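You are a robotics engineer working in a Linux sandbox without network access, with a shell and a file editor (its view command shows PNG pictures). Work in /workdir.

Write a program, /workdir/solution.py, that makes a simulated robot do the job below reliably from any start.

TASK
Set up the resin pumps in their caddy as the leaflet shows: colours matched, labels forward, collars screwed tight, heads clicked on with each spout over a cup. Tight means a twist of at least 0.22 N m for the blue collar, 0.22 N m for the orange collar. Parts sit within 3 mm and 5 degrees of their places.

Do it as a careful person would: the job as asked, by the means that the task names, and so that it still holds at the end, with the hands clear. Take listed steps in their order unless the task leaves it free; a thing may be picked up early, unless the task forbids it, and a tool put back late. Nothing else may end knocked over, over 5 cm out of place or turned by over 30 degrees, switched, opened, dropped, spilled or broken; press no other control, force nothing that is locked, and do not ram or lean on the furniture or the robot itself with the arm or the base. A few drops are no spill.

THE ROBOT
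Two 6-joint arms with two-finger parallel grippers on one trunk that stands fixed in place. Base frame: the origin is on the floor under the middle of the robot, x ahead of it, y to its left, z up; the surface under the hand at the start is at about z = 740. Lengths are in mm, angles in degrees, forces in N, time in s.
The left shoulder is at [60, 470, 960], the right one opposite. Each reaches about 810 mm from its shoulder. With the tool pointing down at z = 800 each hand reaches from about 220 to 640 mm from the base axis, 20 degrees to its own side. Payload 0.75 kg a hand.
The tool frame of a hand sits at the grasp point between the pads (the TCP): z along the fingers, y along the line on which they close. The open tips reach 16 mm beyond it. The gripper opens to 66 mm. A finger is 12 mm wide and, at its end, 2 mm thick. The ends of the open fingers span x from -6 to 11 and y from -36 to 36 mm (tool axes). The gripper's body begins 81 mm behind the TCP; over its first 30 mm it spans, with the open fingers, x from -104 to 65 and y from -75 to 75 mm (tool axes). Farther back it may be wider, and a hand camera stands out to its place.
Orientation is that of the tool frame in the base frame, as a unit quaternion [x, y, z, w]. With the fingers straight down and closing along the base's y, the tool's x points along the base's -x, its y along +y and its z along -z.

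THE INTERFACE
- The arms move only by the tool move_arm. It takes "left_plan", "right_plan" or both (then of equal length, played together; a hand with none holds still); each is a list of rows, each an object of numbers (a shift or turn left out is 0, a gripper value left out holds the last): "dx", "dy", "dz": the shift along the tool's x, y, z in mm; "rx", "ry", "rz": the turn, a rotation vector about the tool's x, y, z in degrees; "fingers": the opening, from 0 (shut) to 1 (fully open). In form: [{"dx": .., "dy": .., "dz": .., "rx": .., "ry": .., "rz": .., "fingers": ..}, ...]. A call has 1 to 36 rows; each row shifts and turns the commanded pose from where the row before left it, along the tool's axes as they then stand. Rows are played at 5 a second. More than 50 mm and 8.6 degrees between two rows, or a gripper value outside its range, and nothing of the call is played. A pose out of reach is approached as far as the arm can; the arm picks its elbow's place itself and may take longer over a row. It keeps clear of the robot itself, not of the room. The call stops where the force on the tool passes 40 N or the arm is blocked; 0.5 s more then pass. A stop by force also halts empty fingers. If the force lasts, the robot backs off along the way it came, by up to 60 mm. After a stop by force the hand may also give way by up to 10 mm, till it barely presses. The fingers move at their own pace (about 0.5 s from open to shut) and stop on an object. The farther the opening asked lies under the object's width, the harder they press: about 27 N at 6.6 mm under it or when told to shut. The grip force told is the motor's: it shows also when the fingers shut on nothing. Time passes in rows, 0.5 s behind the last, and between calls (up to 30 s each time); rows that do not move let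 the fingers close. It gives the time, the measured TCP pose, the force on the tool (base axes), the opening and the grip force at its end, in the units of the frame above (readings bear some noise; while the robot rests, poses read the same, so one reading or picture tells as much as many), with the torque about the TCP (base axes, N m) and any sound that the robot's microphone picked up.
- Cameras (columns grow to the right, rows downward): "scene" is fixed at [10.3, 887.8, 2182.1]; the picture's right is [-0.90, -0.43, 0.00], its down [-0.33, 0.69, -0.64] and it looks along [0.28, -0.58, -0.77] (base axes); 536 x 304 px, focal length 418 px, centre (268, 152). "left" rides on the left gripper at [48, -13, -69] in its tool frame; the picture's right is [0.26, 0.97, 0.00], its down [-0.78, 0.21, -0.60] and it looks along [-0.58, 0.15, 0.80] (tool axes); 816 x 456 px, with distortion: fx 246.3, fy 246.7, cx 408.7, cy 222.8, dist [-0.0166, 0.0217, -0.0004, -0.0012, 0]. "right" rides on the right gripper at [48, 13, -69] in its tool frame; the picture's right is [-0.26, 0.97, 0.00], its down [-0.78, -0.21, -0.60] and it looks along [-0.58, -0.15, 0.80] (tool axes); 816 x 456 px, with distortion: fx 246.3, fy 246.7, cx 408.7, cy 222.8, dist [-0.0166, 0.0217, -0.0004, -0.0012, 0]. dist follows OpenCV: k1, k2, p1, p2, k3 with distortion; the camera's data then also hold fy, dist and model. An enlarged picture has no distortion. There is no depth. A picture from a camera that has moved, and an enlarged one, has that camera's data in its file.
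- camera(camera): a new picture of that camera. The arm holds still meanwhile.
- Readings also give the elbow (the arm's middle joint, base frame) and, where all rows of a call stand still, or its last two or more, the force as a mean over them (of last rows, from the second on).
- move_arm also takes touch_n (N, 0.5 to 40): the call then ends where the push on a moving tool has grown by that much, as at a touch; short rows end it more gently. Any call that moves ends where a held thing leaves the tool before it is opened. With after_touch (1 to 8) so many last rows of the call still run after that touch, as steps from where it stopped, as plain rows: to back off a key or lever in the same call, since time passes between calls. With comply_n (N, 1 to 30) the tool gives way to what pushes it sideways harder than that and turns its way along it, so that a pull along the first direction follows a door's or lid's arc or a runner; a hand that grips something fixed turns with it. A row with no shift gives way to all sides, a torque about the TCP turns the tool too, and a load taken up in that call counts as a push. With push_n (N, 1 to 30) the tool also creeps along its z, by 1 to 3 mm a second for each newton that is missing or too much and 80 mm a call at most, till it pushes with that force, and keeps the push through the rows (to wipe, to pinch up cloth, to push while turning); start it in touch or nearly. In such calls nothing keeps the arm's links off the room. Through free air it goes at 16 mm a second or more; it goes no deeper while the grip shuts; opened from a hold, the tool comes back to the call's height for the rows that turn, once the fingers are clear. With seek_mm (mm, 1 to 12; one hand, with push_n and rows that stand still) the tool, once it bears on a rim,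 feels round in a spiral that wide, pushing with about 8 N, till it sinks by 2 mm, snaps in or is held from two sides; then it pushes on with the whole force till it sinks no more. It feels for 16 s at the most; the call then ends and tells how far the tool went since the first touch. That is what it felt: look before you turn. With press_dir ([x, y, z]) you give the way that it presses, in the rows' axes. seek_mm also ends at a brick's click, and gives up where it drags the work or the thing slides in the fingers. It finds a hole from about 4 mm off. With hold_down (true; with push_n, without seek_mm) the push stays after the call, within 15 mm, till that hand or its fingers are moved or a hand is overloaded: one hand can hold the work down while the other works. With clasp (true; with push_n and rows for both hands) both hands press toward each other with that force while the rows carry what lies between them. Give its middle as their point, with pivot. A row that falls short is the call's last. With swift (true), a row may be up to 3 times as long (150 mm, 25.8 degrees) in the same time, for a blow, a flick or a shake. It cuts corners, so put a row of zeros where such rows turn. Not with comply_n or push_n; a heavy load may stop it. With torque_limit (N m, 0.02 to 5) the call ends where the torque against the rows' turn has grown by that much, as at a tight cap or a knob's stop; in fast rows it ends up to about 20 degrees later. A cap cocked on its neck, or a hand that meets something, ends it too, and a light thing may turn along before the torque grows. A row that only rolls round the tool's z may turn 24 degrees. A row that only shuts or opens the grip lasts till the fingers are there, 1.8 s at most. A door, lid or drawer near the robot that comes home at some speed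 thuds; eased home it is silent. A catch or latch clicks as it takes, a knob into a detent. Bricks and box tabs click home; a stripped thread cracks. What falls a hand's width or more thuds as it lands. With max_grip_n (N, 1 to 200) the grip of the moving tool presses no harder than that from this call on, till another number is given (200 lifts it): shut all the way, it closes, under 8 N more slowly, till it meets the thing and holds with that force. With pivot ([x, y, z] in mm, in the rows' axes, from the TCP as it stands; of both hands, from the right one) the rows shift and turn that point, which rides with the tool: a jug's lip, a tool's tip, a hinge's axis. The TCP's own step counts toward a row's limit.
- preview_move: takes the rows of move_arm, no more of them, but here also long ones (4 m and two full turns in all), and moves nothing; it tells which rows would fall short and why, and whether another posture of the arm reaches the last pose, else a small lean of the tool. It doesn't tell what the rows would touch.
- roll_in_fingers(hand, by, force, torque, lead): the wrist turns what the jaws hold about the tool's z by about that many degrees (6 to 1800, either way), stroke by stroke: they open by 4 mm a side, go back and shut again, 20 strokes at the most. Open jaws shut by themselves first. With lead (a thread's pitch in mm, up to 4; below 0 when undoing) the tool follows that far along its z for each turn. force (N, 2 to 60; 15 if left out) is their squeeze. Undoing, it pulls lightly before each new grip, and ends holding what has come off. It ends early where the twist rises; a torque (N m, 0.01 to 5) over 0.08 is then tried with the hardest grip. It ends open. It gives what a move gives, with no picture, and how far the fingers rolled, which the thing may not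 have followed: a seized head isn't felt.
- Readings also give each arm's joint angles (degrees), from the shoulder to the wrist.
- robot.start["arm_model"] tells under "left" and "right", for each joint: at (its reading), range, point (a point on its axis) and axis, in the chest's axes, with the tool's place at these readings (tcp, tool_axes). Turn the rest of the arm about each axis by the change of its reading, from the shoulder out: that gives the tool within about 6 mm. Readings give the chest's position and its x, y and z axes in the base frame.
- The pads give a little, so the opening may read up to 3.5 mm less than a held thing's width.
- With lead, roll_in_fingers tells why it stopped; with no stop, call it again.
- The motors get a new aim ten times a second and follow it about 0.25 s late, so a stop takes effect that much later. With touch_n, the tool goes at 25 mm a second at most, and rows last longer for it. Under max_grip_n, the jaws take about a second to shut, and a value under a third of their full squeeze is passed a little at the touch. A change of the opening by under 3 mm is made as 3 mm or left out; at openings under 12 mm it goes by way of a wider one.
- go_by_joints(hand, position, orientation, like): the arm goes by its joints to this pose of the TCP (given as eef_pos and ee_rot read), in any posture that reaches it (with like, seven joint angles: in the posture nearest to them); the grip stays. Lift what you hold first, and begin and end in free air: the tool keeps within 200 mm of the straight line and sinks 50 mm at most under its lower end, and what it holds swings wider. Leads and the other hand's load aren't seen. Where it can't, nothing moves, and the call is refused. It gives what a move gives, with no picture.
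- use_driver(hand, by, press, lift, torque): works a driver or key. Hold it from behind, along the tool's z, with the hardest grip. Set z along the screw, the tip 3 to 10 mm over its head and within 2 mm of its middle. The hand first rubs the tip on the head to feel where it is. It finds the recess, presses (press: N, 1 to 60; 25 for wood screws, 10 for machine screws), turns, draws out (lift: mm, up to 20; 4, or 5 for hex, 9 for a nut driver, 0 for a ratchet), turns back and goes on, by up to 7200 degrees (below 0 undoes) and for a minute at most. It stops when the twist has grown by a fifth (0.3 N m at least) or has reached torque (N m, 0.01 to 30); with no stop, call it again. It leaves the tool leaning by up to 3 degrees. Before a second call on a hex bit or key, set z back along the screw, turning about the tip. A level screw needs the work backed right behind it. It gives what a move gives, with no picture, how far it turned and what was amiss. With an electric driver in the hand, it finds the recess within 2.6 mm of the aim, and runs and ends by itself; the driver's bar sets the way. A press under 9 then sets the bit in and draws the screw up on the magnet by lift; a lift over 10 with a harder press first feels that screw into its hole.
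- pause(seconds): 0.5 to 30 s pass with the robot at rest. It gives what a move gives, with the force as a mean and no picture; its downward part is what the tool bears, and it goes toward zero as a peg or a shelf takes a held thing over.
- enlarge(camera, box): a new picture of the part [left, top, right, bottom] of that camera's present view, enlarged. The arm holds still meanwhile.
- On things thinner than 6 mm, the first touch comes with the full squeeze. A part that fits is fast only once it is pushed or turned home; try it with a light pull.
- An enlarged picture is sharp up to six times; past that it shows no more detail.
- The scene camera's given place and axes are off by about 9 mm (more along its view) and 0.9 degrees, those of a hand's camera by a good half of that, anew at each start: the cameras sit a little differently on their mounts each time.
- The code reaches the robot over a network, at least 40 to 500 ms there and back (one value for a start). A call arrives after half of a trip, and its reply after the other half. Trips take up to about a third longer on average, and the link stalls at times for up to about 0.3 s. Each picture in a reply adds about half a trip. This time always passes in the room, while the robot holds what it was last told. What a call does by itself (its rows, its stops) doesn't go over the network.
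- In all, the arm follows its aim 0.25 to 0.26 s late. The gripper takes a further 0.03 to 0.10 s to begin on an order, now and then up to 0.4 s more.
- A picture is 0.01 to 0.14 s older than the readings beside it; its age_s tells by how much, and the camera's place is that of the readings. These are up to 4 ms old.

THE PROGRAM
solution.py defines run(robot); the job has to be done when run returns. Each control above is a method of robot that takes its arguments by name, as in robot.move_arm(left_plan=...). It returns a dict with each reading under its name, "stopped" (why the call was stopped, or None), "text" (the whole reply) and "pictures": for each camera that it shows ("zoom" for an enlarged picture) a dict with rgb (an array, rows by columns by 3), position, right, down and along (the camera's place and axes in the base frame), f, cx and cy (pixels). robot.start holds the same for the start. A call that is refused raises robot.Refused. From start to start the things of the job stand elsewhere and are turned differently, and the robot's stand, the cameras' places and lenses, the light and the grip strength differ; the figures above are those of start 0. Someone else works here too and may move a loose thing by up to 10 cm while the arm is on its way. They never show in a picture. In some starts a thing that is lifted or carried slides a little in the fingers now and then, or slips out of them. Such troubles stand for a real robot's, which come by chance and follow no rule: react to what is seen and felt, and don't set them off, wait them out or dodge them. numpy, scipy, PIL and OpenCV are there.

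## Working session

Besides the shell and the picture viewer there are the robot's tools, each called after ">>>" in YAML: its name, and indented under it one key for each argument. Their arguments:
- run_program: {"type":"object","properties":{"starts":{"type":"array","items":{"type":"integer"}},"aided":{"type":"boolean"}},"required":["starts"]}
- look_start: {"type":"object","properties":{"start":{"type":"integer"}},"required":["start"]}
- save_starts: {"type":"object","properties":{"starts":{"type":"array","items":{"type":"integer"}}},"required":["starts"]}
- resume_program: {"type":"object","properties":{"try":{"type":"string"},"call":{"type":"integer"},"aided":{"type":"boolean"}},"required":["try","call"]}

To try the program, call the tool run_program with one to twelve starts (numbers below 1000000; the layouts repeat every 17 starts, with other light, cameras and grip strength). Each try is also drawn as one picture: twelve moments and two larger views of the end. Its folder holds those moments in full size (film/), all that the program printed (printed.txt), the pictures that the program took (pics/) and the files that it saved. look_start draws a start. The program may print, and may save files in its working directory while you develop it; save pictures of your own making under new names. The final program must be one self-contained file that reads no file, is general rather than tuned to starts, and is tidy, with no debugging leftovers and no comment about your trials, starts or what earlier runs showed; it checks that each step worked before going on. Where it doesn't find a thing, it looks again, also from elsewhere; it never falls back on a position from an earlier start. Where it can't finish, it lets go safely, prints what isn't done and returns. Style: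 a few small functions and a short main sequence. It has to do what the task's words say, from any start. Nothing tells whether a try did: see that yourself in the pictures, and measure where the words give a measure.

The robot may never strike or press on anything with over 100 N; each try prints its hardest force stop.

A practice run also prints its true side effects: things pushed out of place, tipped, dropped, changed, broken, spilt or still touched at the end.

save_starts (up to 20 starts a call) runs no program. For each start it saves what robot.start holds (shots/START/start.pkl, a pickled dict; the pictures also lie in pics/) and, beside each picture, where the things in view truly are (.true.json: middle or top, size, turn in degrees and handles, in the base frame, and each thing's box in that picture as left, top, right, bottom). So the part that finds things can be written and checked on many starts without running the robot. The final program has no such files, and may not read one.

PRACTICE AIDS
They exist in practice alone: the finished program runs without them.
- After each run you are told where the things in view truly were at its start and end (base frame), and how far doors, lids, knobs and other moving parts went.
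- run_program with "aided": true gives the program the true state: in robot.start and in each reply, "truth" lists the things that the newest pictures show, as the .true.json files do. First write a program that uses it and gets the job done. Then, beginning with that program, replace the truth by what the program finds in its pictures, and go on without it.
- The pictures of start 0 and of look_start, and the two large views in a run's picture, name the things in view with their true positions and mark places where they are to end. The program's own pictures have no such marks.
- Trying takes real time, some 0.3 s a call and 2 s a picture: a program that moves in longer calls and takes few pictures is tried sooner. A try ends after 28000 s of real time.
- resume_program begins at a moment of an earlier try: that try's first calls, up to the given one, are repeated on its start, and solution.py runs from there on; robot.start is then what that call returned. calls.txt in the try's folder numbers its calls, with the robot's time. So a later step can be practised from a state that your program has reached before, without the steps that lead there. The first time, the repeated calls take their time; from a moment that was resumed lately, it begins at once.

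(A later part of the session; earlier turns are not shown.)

>>> run_program:
  starts: [10212,10213,10214,10215,10216,10217,10218,10219,10220,10221,10222,10223]
  aided: true

```text
start 10212: the program ran to its end; ended at 1548 s after 774 calls; force stops 0; side effects: none; picture: runs/067_start10212/film.png
truly, at the start (base frame, mm): pump caddy middle [535.0, -36.0, 760.0], turned -26.0 degrees; square resin bottle middle [582.0, 136.0, 812.0], turned -72.0 degrees; blue pump middle [616.0, -315.0, 830.0], turned -90.0 degrees; dosing cup middle [378.0, 155.0, 756.0], turned 98.0 degrees; square hardener bottle middle [642.0, 384.0, 768.0], turned -25.0 degrees; orange pump middle [616.0, -235.0, 830.0], turned -90.0 degrees; dosing cup middle [500.0, 252.0, 769.0], turned 73.0 degrees; blue collar middle [551.0, -210.0, 757.0], turned -90.0 degrees; blue pump head middle [512.0, -260.0, 771.0], turned 90.0 degrees; orange collar middle [460.0, -204.0, 757.0], turned -122.0 degrees; orange pump head middle [525.0, -361.0, 753.0], turned 148.0 degrees; bottle board middle [518.0, 200.0, 744.0], turned -90.0 degrees; pump board middle [541.0, -275.0, 806.0], turned -90.0 degrees
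truly, at the end (base frame, mm): pump caddy middle [316.0, -78.0, 760.0], turned -175.0 degrees; square resin bottle middle [374.0, -101.0, 820.0], turned -176.0 degrees; dosing cup middle [369.0, -40.0, 777.0], turned 176.0 degrees; square hardener bottle middle [264.0, -110.0, 820.0], turned -176.0 degrees; dosing cup middle [258.0, -49.0, 777.0], turned 34.0 degrees; blue collar middle [374.0, -101.0, 880.0], turned -116.0 degrees; blue pump head middle [372.0, -74.0, 921.0], turned -176.0 degrees; orange collar middle [264.0, -110.0, 880.0], turned 8.0 degrees; orange pump head middle [263.0, -84.0, 921.0], turned -177.0 degrees; pump board middle [539.0, -281.0, 806.0], turned -88.0 degrees; bottle board middle [518.0, 200.0, 744.0], turned -90.0 degrees
All done.

start 10213: the program ran to its end; ended at 1644 s after 865 calls; force stops 0; side effects: none; picture: runs/067_start10213/film.png
truly, at the start (base frame, mm): pump caddy middle [541.0, -92.0, 760.0], turned -98.0 degrees; square resin bottle middle [488.0, 94.0, 812.0], turned 40.0 degrees; blue pump middle [595.0, -388.0, 830.0], turned -89.0 degrees; dosing cup middle [541.0, 197.0, 769.0], turned -46.0 degrees; square hardener bottle middle [626.0, 258.0, 812.0], turned 126.0 degrees; orange pump middle [593.0, -308.0, 830.0], turned -89.0 degrees; dosing cup middle [390.0, 258.0, 756.0], turned -87.0 degrees; blue collar middle [399.0, -403.0, 754.0], turned 63.0 degrees; blue pump head middle [477.0, -346.0, 758.0], turned 170.0 degrees; orange collar middle [454.0, -263.0, 757.0], turned 99.0 degrees; orange pump head middle [561.0, -456.0, 755.0], turned 54.0 degrees; pump board middle [519.0, -350.0, 806.0], turned -89.0 degrees; bottle board middle [539.0, 168.0, 744.0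], turned -85.0 degrees
truly, at the end (base frame, mm): pump caddy middle [334.0, -88.0, 760.0], turned 179.0 degrees; square resin bottle middle [389.0, -117.0, 820.0], turned 179.0 degrees; dosing cup middle [391.0, -56.0, 777.0], turned -62.0 degrees; square hardener bottle middle [279.0, -114.0, 820.0], turned 178.0 degrees; dosing cup middle [281.0, -53.0, 777.0], turned 50.0 degrees; blue collar middle [389.0, -117.0, 880.0], turned 121.0 degrees; blue pump head middle [389.0, -91.0, 921.0], turned 180.0 degrees; orange collar middle [279.0, -114.0, 880.0], turned -118.0 degrees; orange pump head middle [280.0, -89.0, 921.0], turned 179.0 degrees; pump board middle [519.0, -350.0, 806.0], turned -89.0 degrees
the left arm was stopped: stopped in row 6 (left hand): the held thing left the tool; the commanded pose is now the measured one
All done.

start 10214: the program ran to its end; ended at 1586 s after 883 calls; force stops 0; side effects: none; picture: runs/067_start10214/film.png
truly, at the start (base frame, mm): pump caddy middle [564.0, -98.0, 760.0], turned -110.0 degrees; square resin bottle middle [593.0, 119.0, 812.0], turned -13.0 degrees; blue pump middle [605.0, -387.0, 830.0], turned -81.0 degrees; dosing cup middle [407.0, 82.0, 769.0], turned -62.0 degrees; square hardener bottle middle [604.0, 245.0, 812.0], turned 53.0 degrees; orange pump middle [593.0, -308.0, 830.0], turned -81.0 degrees; dosing cup middle [499.0, 251.0, 769.0], turned 75.0 degrees; blue collar middle [544.0, -366.0, 757.0], turned 169.0 degrees; blue pump head middle [619.0, -442.0, 753.0], turned 125.0 degrees; orange collar middle [456.0, -304.0, 757.0], turned -81.0 degrees; orange pump head middle [463.0, -448.0, 758.0], turned -112.0 degrees; bottle board middle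 [505.0, 155.0, 744.0], turned -88.0 degrees
truly, at the end (base frame, mm): pump caddy middle [331.0, -81.0, 760.0], turned -179.0 degrees; square resin bottle middle [387.0, -107.0, 820.0], turned -179.0 degrees; dosing cup middle [385.0, -44.0, 777.0], turned -75.0 degrees; square hardener bottle middle [277.0, -110.0, 820.0], turned -179.0 degrees; dosing cup middle [277.0, -49.0, 777.0], turned 6.0 degrees; blue collar middle [387.0, -107.0, 880.0], turned -131.0 degrees; blue pump head middle [388.0, -81.0, 921.0], turned 179.0 degrees; orange collar middle [277.0, -110.0, 880.0], turned -174.0 degrees; orange pump head middle [276.0, -84.0, 921.0], turned -178.0 degrees; pump board middle [525.0, -359.0, 806.0], turned -81.0 degrees
the caddy is not where it was
All done.

start 10215: the program ran to its end; ended at 1711 s after 772 calls; force stops 0; side effects: none; picture: runs/067_start10215/film.png
truly, at the start (base frame, mm): pump caddy middle [517.0, -94.0, 760.0], turned -91.0 degrees; square resin bottle middle [668.0, 106.0, 791.0], turned -91.0 degrees; blue pump middle [603.0, -383.0, 830.0], turned -90.0 degrees; dosing cup middle [484.0, 243.0, 769.0], turned -18.0 degrees; square hardener bottle middle [614.0, 188.0, 812.0], turned -86.0 degrees; orange pump middle [602.0, -303.0, 830.0], turned -90.0 degrees; dosing cup middle [531.0, 63.0, 769.0], turned -89.0 degrees; blue collar middle [635.0, -234.0, 753.0], turned -159.0 degrees; blue pump head middle [357.0, -311.0, 752.0], turned 144.0 degrees; orange collar middle [592.0, -436.0, 757.0], turned 109.0 degrees; orange pump head middle [505.0, -456.0, 752.0], turned 31.0 degrees; bottle board middle [505.0, 146.0, 744.0], turned -88.0 degrees
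truly, at the end (base frame, mm): pump caddy middle [330.0, -80.0, 760.0], turned 179.0 degrees; square resin bottle middle [385.0, -109.0, 820.0], turned 178.0 degrees; dosing cup middle [276.0, -45.0, 777.0], turned -46.0 degrees; square hardener bottle middle [275.0, -106.0, 820.0], turned 179.0 degrees; orange pump middle [276.0, -107.0, 842.0], turned -66.0 degrees; dosing cup middle [387.0, -46.0, 777.0], turned -102.0 degrees; blue collar middle [385.0, -109.0, 880.0], turned -15.0 degrees; blue pump head middle [386.0, -83.0, 921.0], turned 180.0 degrees; orange collar middle [275.0, -106.0, 880.0], turned 156.0 degrees; orange pump head middle [276.0, -81.0, 921.0], turned 179.0 degrees; pump board middle [531.0, -347.0, 806.0], turned -87.0 degrees
All done.

start 10216: the program ran to its end; ended at 1372 s after 762 calls; force stops 0; side effects: none; picture: runs/067_start10216/film.png
truly, at the start (base frame, mm): pump caddy middle [503.0, -78.0, 760.0], turned 170.0 degrees; square resin bottle middle [496.0, 193.0, 812.0], turned -126.0 degrees; blue pump middle [624.0, -395.0, 830.0], turned -92.0 degrees; dosing cup middle [516.0, 83.0, 769.0], turned -123.0 degrees; square hardener bottle middle [590.0, 238.0, 812.0], turned -140.0 degrees; orange pump middle [626.0, -315.0, 830.0], turned -92.0 degrees; dosing cup middle [384.0, 135.0, 756.0], turned -75.0 degrees; blue collar middle [559.0, -343.0, 757.0], turned -42.0 degrees; blue pump head middle [391.0, -250.0, 752.0], turned -18.0 degrees; orange collar middle [432.0, -375.0, 754.0], turned -140.0 degrees; orange pump head middle [510.0, -446.0, 754.0], turned 43.0 degrees; bottle board middle [525.0, 152.0, 744.0], turned -92.0 degrees
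truly, at the end (base frame, mm): pump caddy middle [330.0, -76.0, 760.0], turned 177.0 degrees; square resin bottle middle [383.0, -107.0, 820.0], turned 176.0 degrees; dosing cup middle [279.0, -39.0, 777.0], turned -156.0 degrees; square hardener bottle middle [274.0, -101.0, 820.0], turned 178.0 degrees; dosing cup middle [389.0, -46.0, 777.0], turned -42.0 degrees; blue collar middle [383.0, -107.0, 880.0], turned -56.0 degrees; blue pump head middle [385.0, -82.0, 921.0], turned 177.0 degrees; orange collar middle [274.0, -101.0, 880.0], turned 31.0 degrees; orange pump head middle [276.0, -75.0, 921.0], turned 176.0 degrees; pump board middle [550.0, -353.0, 806.0], turned -92.0 degrees
All done.

start 10217: the program ran to its end; ended at 1492 s after 864 calls; force stops 0; side effects: none; picture: runs/067_start10217/film.png
truly, at the start (base frame, mm): pump caddy middle [482.0, -96.0, 760.0], turned -165.0 degrees; square resin bottle middle [627.0, 121.0, 812.0], turned -43.0 degrees; blue pump middle [621.0, -404.0, 830.0], turned -87.0 degrees; dosing cup middle [490.0, 149.0, 769.0], turned -107.0 degrees; square hardener bottle middle [512.0, 238.0, 812.0], turned -83.0 degrees; orange pump middle [616.0, -324.0, 830.0], turned -87.0 degrees; dosing cup middle [399.0, 273.0, 756.0], turned 65.0 degrees; blue collar middle [421.0, -298.0, 754.0], turned 157.0 degrees; blue pump head middle [514.0, -355.0, 771.0], turned 93.0 degrees; orange collar middle [432.0, -445.0, 755.0], turned 174.0 degrees; orange pump head middle [537.0, -470.0, 753.0], turned -111.0 degrees; pump board middle [544.0, -368.0, 806.0], turned -87.0 degrees; bottle board middle [531.0, 173.0, 744.0], turned -97.0 degrees
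truly, at the end (base frame, mm): pump caddy middle [332.0, -76.0, 760.0], turned 178.0 degrees; square resin bottle middle [386.0, -105.0, 820.0], turned 178.0 degrees; dosing cup middle [389.0, -44.0, 777.0], turned 178.0 degrees; square hardener bottle middle [276.0, -102.0, 820.0], turned 179.0 degrees; dosing cup middle [278.0, -40.0, 777.0], turned 138.0 degrees; blue collar middle [386.0, -105.0, 880.0], turned -43.0 degrees; blue pump head middle [388.0, -79.0, 921.0], turned 176.0 degrees; orange collar middle [276.0, -102.0, 880.0], turned 94.0 degrees; orange pump head middle [277.0, -76.0, 921.0], turned 178.0 degrees; pump board middle [542.0, -370.0, 806.0], turned -86.0 degrees
the orange bottle has slipped out of the fingers
All done.

start 10218: the program ran to its end; ended at 1494 s after 834 calls; force stops 0; side effects: none; picture: runs/067_start10218/film.png
truly, at the start (base frame, mm): pump caddy middle [535.0, -86.0, 760.0], turned -87.0 degrees; square resin bottle middle [691.0, 128.0, 768.0], turned -94.0 degrees; blue pump middle [540.0, -423.0, 830.0], turned -98.0 degrees; dosing cup middle [372.0, 95.0, 756.0], turned 79.0 degrees; square hardener bottle middle [417.0, 208.0, 812.0], turned 36.0 degrees; orange pump middle [551.0, -344.0, 830.0], turned -98.0 degrees; dosing cup middle [494.0, 193.0, 769.0], turned 168.0 degrees; blue collar middle [495.0, -413.0, 757.0], turned -9.0 degrees; blue pump head middle [327.0, -396.0, 753.0], turned -77.0 degrees; orange collar middle [400.0, -319.0, 757.0], turned 132.0 degrees; orange pump head middle [398.0, -522.0, 752.0], turned -107.0 degrees; pump board middle [471.0, -373.0, 806.0], turned -98.0 degrees; bottle board middle [516.0, 150.0, 744.0], turned -91.0 degrees
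truly, at the end (base frame, mm): pump caddy middle [337.0, -75.0, 760.0], turned -179.0 degrees; square resin bottle middle [393.0, -102.0, 820.0], turned -179.0 degrees; dosing cup middle [391.0, -41.0, 777.0], turned 129.0 degrees; square hardener bottle middle [282.0, -104.0, 820.0], turned -180.0 degrees; dosing cup middle [283.0, -44.0, 777.0], turned 126.0 degrees; blue collar middle [393.0, -102.0, 880.0], turned -47.0 degrees; blue pump head middle [393.0, -76.0, 921.0], turned -180.0 degrees; orange collar middle [282.0, -104.0, 880.0], turned 135.0 degrees; orange pump head middle [283.0, -78.0, 921.0], turned 180.0 degrees; pump board middle [471.0, -373.0, 806.0], turned -98.0 degrees
All done.

start 10219: the program ran to its end; ended at 1553 s after 767 calls; force stops 0; side effects: none; picture: runs/067_start10219/film.png
truly, at the start (base frame, mm): pump caddy middle [625.0, -94.0, 760.0], turned -103.0 degrees; square resin bottle middle [670.0, 126.0, 812.0], turned 176.0 degrees; blue pump middle [643.0, -387.0, 830.0], turned -93.0 degrees; dosing cup middle [456.0, 58.0, 769.0], turned -93.0 degrees; square hardener bottle middle [609.0, 238.0, 812.0], turned -110.0 degrees; orange pump middle [647.0, -308.0, 830.0], turned -93.0 degrees; dosing cup middle [497.0, 142.0, 769.0], turned 81.0 degrees; blue collar middle [634.0, -446.0, 757.0], turned 133.0 degrees; blue pump head middle [501.0, -327.0, 758.0], turned -123.0 degrees; orange collar middle [459.0, -250.0, 754.0], turned -85.0 degrees; orange pump head middle [558.0, -413.0, 758.0], turned 108.0 degrees; bottle board middle [562.0, 154.0, 744.0], turned -90.0 degrees; pump board middle [570.0, -343.0, 806.0], turned -93.0 degrees
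truly, at the end (base frame, mm): pump caddy middle [333.0, -76.0, 760.0], turned 179.0 degrees; square resin bottle middle [388.0, -105.0, 820.0], turned 179.0 degrees; dosing cup middle [388.0, -44.0, 777.0], turned -139.0 degrees; square hardener bottle middle [279.0, -102.0, 820.0], turned 179.0 degrees; orange pump middle [278.0, -102.0, 842.0], turned -76.0 degrees; dosing cup middle [281.0, -42.0, 777.0], turned 8.0 degrees; blue collar middle [388.0, -105.0, 880.0], turned 168.0 degrees; blue pump head middle [389.0, -79.0, 921.0], turned 179.0 degrees; orange collar middle [279.0, -102.0, 880.0], turned -153.0 degrees; orange pump head middle [279.0, -76.0, 921.0], turned 178.0 degrees; pump board middle [569.0, -343.0, 806.0], turned -93.0 degrees
All done.

start 10220: the program ran to its end; ended at 1556 s after 875 calls; force stops 0; side effects: none; picture: runs/067_start10220/film.png
truly, at the start (base frame, mm): pump caddy middle [537.0, -101.0, 760.0], turned -89.0 degrees; square resin bottle middle [479.0, 187.0, 812.0], turned 87.0 degrees; blue pump middle [598.0, -381.0, 830.0], turned -86.0 degrees; dosing cup middle [462.0, 64.0, 769.0], turned -40.0 degrees; square hardener bottle middle [619.0, 232.0, 812.0], turned 50.0 degrees; orange pump middle [594.0, -301.0, 830.0], turned -86.0 degrees; dosing cup middle [371.0, 195.0, 756.0], turned 50.0 degrees; blue collar middle [421.0, -449.0, 754.0], turned -71.0 degrees; blue pump head middle [501.0, -381.0, 760.0], turned -71.0 degrees; orange collar middle [514.0, -271.0, 757.0], turned -67.0 degrees; orange pump head middle [496.0, -408.0, 771.0], turned 94.0 degrees; bottle board middle [507.0, 154.0, 744.0], turned -97.0 degrees; pump board middle [521.0, -346.0, 806.0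], turned -86.0 degrees
truly, at the end (base frame, mm): pump caddy middle [322.0, -83.0, 760.0], turned -171.0 degrees; square resin bottle middle [381.0, -102.0, 820.0], turned -171.0 degrees; dosing cup middle [372.0, -42.0, 777.0], turned -86.0 degrees; square hardener bottle middle [272.0, -120.0, 820.0], turned -171.0 degrees; dosing cup middle [264.0, -59.0, 777.0], turned 86.0 degrees; blue collar middle [381.0, -102.0, 880.0], turned 48.0 degrees; blue pump head middle [377.0, -76.0, 921.0], turned -172.0 degrees; orange collar middle [272.0, -120.0, 880.0], turned -100.0 degrees; orange pump head middle [268.0, -93.0, 921.0], turned -171.0 degrees; pump board middle [522.0, -346.0, 806.0], turned -86.0 degrees
All done.

start 10221: the program ran to its end; ended at 1435 s after 800 calls; force stops 0; side effects: none; picture: runs/067_start10221/film.png
truly, at the start (base frame, mm): pump caddy middle [536.0, -50.0, 760.0], turned -10.0 degrees; square resin bottle middle [586.0, 123.0, 812.0], turned 122.0 degrees; blue pump middle [621.0, -330.0, 830.0], turned -85.0 degrees; dosing cup middle [423.0, 140.0, 769.0], turned 19.0 degrees; square hardener bottle middle [529.0, 220.0, 812.0], turned -13.0 degrees; orange pump middle [614.0, -250.0, 830.0], turned -85.0 degrees; dosing cup middle [435.0, 274.0, 769.0], turned -27.0 degrees; blue collar middle [562.0, -188.0, 755.0], turned -146.0 degrees; blue pump head middle [491.0, -297.0, 758.0], turned 94.0 degrees; orange collar middle [420.0, -234.0, 755.0], turned -176.0 degrees; orange pump head middle [519.0, -359.0, 771.0], turned 95.0 degrees; bottle board middle [512.0, 212.0, 744.0], turned -102.0 degrees; pump board middle [542.0, -296.0, 806.0], turned -85.0 degrees
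truly, at the end (base frame, mm): pump caddy middle [328.0, -70.0, 760.0], turned 177.0 degrees; square resin bottle middle [381.0, -100.0, 820.0], turned 177.0 degrees; dosing cup middle [385.0, -37.0, 777.0], turned -32.0 degrees; square hardener bottle middle [272.0, -95.0, 820.0], turned 177.0 degrees; dosing cup middle [276.0, -35.0, 777.0], turned -125.0 degrees; blue collar middle [381.0, -100.0, 880.0], turned -59.0 degrees; blue pump head middle [382.0, -74.0, 921.0], turned 179.0 degrees; orange collar middle [272.0, -95.0, 880.0], turned -12.0 degrees; orange pump head middle [275.0, -70.0, 921.0], turned 175.0 degrees; pump board middle [542.0, -296.0, 806.0], turned -85.0 degrees; bottle board middle [512.0, 212.0, 744.0], turned -102.0 degrees
All done.

start 10222: the program ran to its end; ended at 1556 s after 821 calls; force stops 0; side effects: none; picture: runs/067_start10222/film.png
truly, at the start (base frame, mm): pump caddy middle [518.0, -95.0, 760.0], turned -90.0 degrees; square resin bottle middle [664.0, 181.0, 768.0], turned -8.0 degrees; blue pump middle [570.0, -397.0, 830.0], turned -88.0 degrees; dosing cup middle [460.0, 141.0, 769.0], turned 104.0 degrees; square hardener bottle middle [470.0, 251.0, 812.0], turned -117.0 degrees; orange pump middle [568.0, -317.0, 830.0], turned -88.0 degrees; dosing cup middle [563.0, 91.0, 769.0], turned 45.0 degrees; blue collar middle [520.0, -268.0, 757.0], turned -35.0 degrees; blue pump head middle [378.0, -377.0, 752.0], turned 174.0 degrees; orange collar middle [609.0, -450.0, 754.0], turned 21.0 degrees; orange pump head middle [441.0, -513.0, 752.0], turned -67.0 degrees; bottle board middle [467.0, 161.0, 744.0], turned -71.0 degrees; pump board middle [494.0, -359.0, 806.0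], turned -88.0 degrees
truly, at the end (base frame, mm): pump caddy middle [339.0, -88.0, 760.0], turned 171.0 degrees; square resin bottle middle [389.0, -124.0, 820.0], turned 170.0 degrees; blue pump middle [389.0, -125.0, 842.0], turned -74.0 degrees; dosing cup middle [400.0, -65.0, 777.0], turned 102.0 degrees; square hardener bottle middle [280.0, -107.0, 820.0], turned 171.0 degrees; dosing cup middle [292.0, -46.0, 777.0], turned 15.0 degrees; blue collar middle [389.0, -124.0, 880.0], turned -69.0 degrees; blue pump head middle [394.0, -99.0, 921.0], turned 170.0 degrees; orange collar middle [280.0, -107.0, 880.0], turned 76.0 degrees; orange pump head middle [284.0, -82.0, 921.0], turned 171.0 degrees; pump board middle [494.0, -359.0, 806.0], turned -88.0 degrees
the fingers did not get hold of the orange head
All done.

start 10223: the program ran to its end; ended at 1393 s after 777 calls; force stops 0; side effects: none; picture: runs/067_start10223/film.png
truly, at the start (base frame, mm): pump caddy middle [576.0, -98.0, 760.0], turned 84.0 degrees; square resin bottle middle [550.0, 118.0, 812.0], turned -60.0 degrees; blue pump middle [595.0, -391.0, 830.0], turned -93.0 degrees; dosing cup middle [451.0, 126.0, 769.0], turned 10.0 degrees; square hardener bottle middle [617.0, 224.0, 812.0], turned -111.0 degrees; orange pump middle [599.0, -311.0, 830.0], turned -93.0 degrees; dosing cup middle [448.0, 220.0, 769.0], turned -8.0 degrees; blue collar middle [535.0, -282.0, 757.0], turned -93.0 degrees; blue pump head middle [501.0, -366.0, 758.0], turned 99.0 degrees; orange collar middle [400.0, -409.0, 754.0], turned -21.0 degrees; orange pump head middle [506.0, -443.0, 755.0], turned -63.0 degrees; pump board middle [522.0, -347.0, 806.0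], turned -93.0 degrees; bottle board middle [517.0, 140.0, 744.0], turned -92.0 degrees
truly, at the end (base frame, mm): pump caddy middle [331.0, -76.0, 760.0], turned 175.0 degrees; square resin bottle middle [383.0, -109.0, 820.0], turned 174.0 degrees; dosing cup middle [387.0, -46.0, 777.0], turned -60.0 degrees; square hardener bottle middle [273.0, -98.0, 820.0], turned 174.0 degrees; dosing cup middle [279.0, -38.0, 777.0], turned -78.0 degrees; blue collar middle [383.0, -109.0, 880.0], turned -111.0 degrees; blue pump head middle [385.0, -82.0, 921.0], turned 176.0 degrees; orange collar middle [273.0, -98.0, 880.0], turned 75.0 degrees; orange pump head middle [276.0, -72.0, 921.0], turned 174.0 degrees; pump board middle [522.0, -351.0, 806.0], turned -92.0 degrees
the left arm was stopped: stopped in row 6 (left hand): the held thing left the tool; the commanded pose is now the measured one
All done.
```

```bash
cd /workdir; dev/brief 067 | cut -c1-700
```

```text
067_start10212 w630; calls 771 drags 1
067_start10213 w691; [128] LEFT; [128] !! set_down the left arm was stopped: stopped in row 6 (left hand): the held thing left the tool; the commanded pose is now the measured one; [128] LEFT; [128] !! install the left arm was stopped: stopped in row 6 (left hand): the held thing left the tool; the commanded pose is now the measured one; [128] LEFT; [190] replan blue bottle  8; calls 862 drags 1
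067_start10214 w684; [92] LEFT; [110] STOP  arm was blocked; the commanded pose is now the measured one; [121] !! drag_caddy the caddy is not where it was; [189] replan blue bottle  8; [278] replan bottle  8; [308] replan orange bottle  8; calls 882 drags 4
067_start10215 w688; [95] STOP  arm was blocked; the commanded pose is now the measured one; [342] replan blue collar  8; [342] replan blue collar  0; [342] replan blue collar  -4; calls 771 drags 2
067_start10216 w689; calls 762 drags 1
067_start10217 w698; [167] LEFT; [167] !! pick_up the orange bottle has slipped out of the fingers; [256] replan blue bottle  8; calls 863 drags 1
067_start10218 w688; [121] STOP  arm was blocked; the commanded pose is now the measured one; [201] replan orange bottle  8; calls 832 drags 2
067_start10219 w695; [98] LEFT; calls 766 drags 3
067_start10220 w689; [210] replan bottle  8; [244] replan orange bottle  8; [636] replan orange head  8; [636] replan orange head  0; [636] replan orange head  -4; [636] >> draw_out orange head; [656] replan orange head  8; [656] replan orange head  0; [656] replan orange head  -4; [656] >> draw_out orange head; [680] replan orange head  8; calls 875 drags 1
067_start10221 w636; [83] LEFT; calls 799 drags 2
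067_start10222 w692; [613] !! pick_up the fingers did not get hold of the orange head; calls 821 drags 1
067_start10223 w695; [83] STOP  arm was blocked; the commanded pose is now the measured one; [143] LEFT; [143] !! set_down the left arm was stopped: stopped in row 6 (left hand): the held thing left the tool; the commanded pose is now the measured one; [143] LEFT; [143] !! install the left arm was stopped: stopped in row 6 (left hand): the held thing left the tool; the commanded pose is now the measured one; [143] LEFT; [184] replan blue bottle  8; calls 777 drags 2
```

```bash
cd /workdir; ./build.sh; cp solution.py /tmp/solution_067.py; sed -n 140,275p src/c_arm.py; awk 'length>128' solution.py | wc -l; grep -n -i "truth\|open(\|pickle\|debug\|trial\|print(" solution.py; python - <<'E'
import ast,re
s=open('/workdir/solution.py').read(); t=ast.parse(s)
names=[n.name for n in ast.walk(t) if isinstance(n,(ast.FunctionDef,ast.ClassDef))]
names+=[x.id for n in t.body if isinstance(n,ast.Assign) for g in n.targets for x in ast.walk(g) if isinstance(x,ast.Name)]
print('unused',[n for n in names if len(re.findall(r'\b'+n+r'\b',s))<2 and not n.startswith('__')])
E
```

```text
2527 solution.py
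    def other(self):
        return next(arm for arm in world.arms if arm is not self)


def listen(sounds):
    """A snap fastens the head that is nearest to a hand, and a pop frees it."""
    hands = np.array([arm.pose()[:3, 3] for arm in world.arms])
    for sound in re.findall("snap|pop", sounds):
        min(world.all("head"), key=lambda head: norm(hands - head.middle(), axis=1).min()).fast = sound == "snap"


def command(name, **arguments):
    """Calls a control of the robot and takes in its readings."""
    try:
        reply = getattr(world.robot, name)(**arguments)
    except world.robot.Refused as refusal:
        raise Trouble(f"{name} was refused: {refusal}") from None
    for arm in world.arms:
        arm.note(reply)
    listen(str(reply.get("heard")))
    return reply


def rows_through(poses, mm, degrees):
    """Rows for move_arm that lead along the poses in steps no longer than given."""
    steps = np.array([untwist(inv(A) @ B) for A, B in zip(poses, poses[1:])])
    time = np.r_[0, np.cumsum(np.maximum(norm(steps[:, :3], axis=1) / mm, norm(steps[:, 3:], axis=1) / degrees) + 1e-6)]
    marks = np.interp(np.linspace(0, time[-1], int(time[-1]) + 2), time, np.arange(len(poses)))
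    stops = [poses[k] @ twist(steps[k] * (mark - k)) for mark in marks for k in [min(int(mark), len(steps) - 1)]]
    return [dict(zip(("dx", "dy", "dz", "rx", "ry", "rz"), untwist(inv(A) @ B).tolist()))
            for A, B in zip(stops, stops[1:])]


def play(arm, aims, mm, degrees, opening=None, **options):
    """Takes the arm's aim through these joint angles, counted from the first; gives why it stopped, if it did."""
    rows = rows_through(arm.forward(np.array(aims)), mm, degrees) + [{}] * 2
    if opening is not None:
        rows[0]["fingers"] = float(np.clip(opening / FULL_OPENING, 0, 1))
    for first in range(0, len(rows), 36):
        reply = command("move_arm", **{arm.name + "_plan": rows[first:first + 36]}, **options)
        if reply["stopped"] or FELL_SHORT in reply["text"]:
            arm.lead = np.zeros(6)
            return reply["stopped"] or FELL_SHORT


def follow(arm, path, mm=35, degrees=8, **options):
    """Moves through these joint angles, leading each joint by its play; gives why it stopped."""
    start, readings, lead = arm.joints(), arm.readings, arm.lead
    aims, reached = [readings + lead], start
    for q in path:
        moves = np.abs(q - reached) > arm.play / 4
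        lead, reached = np.where(moves, np.sign(q - reached) * arm.friction(), lead), np.where(moves, q, reached)
        aims.append(reached - start + readings + lead - (arm.error_map(q) - arm.to_joints) @ arm.errors)
    stopped = play(arm, aims, mm, degrees, **options)
    if not stopped:
        arm.learn_play(lead, arm.readings - readings, aims[-1] - lead - arm.readings)
    return stopped


def strain_by(arm, change):
    """Changes the aim of each joint by so much, so that a tool that is held up presses more or less."""
    return play(arm, [arm.readings, arm.readings + change], 5, 2)


def bend_wrist(arm, side):
    """Bends a wrist that has stalled straight, to this side if the robot can follow that."""
    for bend, roll in itertools.product((14 * side, -14 * side), (0, 8, -8, 20, -20, 45, -45)):
        aims = [arm.readings, arm.readings + (0, 0, 0, roll, bend - arm.readings[4], -roll)]
        rows = rows_through(arm.forward(np.array(aims)), 35, 8)
        if "short" not in world.robot.preview_move(**{arm.name + "_plan": rows})["text"]:
            return play(arm, aims, 35, 8)


def straight_path(arm, start, goal):
    """The joint angles that take the tool straight from joint angles start to pose goal."""
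    T = arm.forward(start)
    way = untwist(inv(T) @ goal)
    count = int(norm(way[:3]) / 5 + norm(way[3:]) / 3) + 1
    path = arm.inverse(np.array([T @ twist(way * (k + 1) / count) for k in range(count)]), np.sign(start[4]))
    smooth = np.abs(np.diff(np.vstack([start, path]), axis=0)).max() < 30
    if not (smooth and np.all((path > JOINT_LIMITS[0] - 3) & (path < JOINT_LIMITS[1] + 3))):
        raise Trouble(f"the {arm.name} arm cannot go straight there")
    return path


def slide(arm, goal, mm=15, **options):
    """Moves the tool straight to a pose; gives why it stopped on the way, if it did."""
    return follow(arm, straight_path(arm, arm.joints(), goal @ inv(arm.leftover)), mm, 6, **options)


def settle(arm, goal, tolerance, point=(0, 0, 0), tries=6, blocked=np.inf):
    """Corrects the pose till this point of the tool is where goal puts it; gives the distance that is left."""
    for done in range(tries + 1):
        miss = norm(carry(arm.pose(), point) - carry(goal, point))
        there = miss < tolerance and norm(untwist(inv(goal) @ arm.pose())[3:]) < max(tolerance, 1.5)
        if there or done == tries or done > 1 and miss > blocked:
            return miss
        if slide(arm, goal, 10):
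            raise Trouble(f"the {arm.name} hand ran into something")


def fine_step(arm, point, move, rotation=(0, 0, 0), weights=(4, 4, 4), sinking=False):
    """Joint angles that move a point of the tool a little by the wrist alone, or by the sinking shoulder too.

    Waist and elbow stay as they are, since they start with a jerk.
    """
    slopes, weights = arm.screws(carry(arm.pose(), point)[0]), np.r_[weights, 1, 1, 1]
    used, step = [1, 3, 4, 5] if sinking else [3, 4, 5], np.zeros(6)
    step[used] = np.linalg.lstsq(weights[:, None] * slopes[:, used], weights * np.r_[move, rotation], None)[0]
    step[1] = max(step[1], 0)
    return arm.joints() + step


def centre(arm, goal):
    """Brings the tool's axis through the origin of goal, by the wrist alone."""
    for _ in range(3):
        miss = goal[:3, 3] - arm.pose()[:3, 3]
        if norm(miss @ arm.pose()[:3, :2]) > 1.2:
            follow(arm, [fine_step(arm, (0, 0, 0), 0.8 * miss)])


def relax(arm):
    """Gives way to whatever the hand pushes against."""
    command("move_arm", **{arm.name + "_plan": [{}] * 6}, comply_n=1)
    arm.lead = np.zeros(6)


def set_fingers(arm, opening, **options):
    rows = [{"fingers": float(np.clip(opening / FULL_OPENING, 0, 1))}, {}]
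    command("move_arm", **{arm.name + "_plan": rows}, **options)


0
955:        trials = spots[areas > 0][::np.count_nonzero(areas) // 150 + 1]
956:        weights = areas * (norm(trials[:, None] - spots, axis=2) < thing.radius)
1140:    trials = draw.uniform(*bounds, (3000, 3))
1142:        places = carry(shift(*trials.T[:2], TABLE) @ turn("z", trials[:, 2]), points).reshape(-1, 3)
1144:        score = cv2.GaussianBlur(busy, (0, 0), blur)[y, x].reshape(len(trials), -1) @ weights
1145:        best = trials[np.argsort(-score)[:60]]
1146:        trials = np.clip(np.repeat(best, 20, 0) + draw.normal(size=(1200, 3)) * (2, 2, 0.5) * blur, *bounds)
2200:    for trial in range(600):
2201:        stops = best + draw.normal(size=(4, 3)) * np.outer((0, 1, 1, 0.3), (1, 1, 0.6)) * trial * (600 - trial) / 4000
2461:            print(trouble)
2527:    print("Not done: " + ", ".join(step[0] for step in todo) if todo else "All done.")
unused ['run']
```

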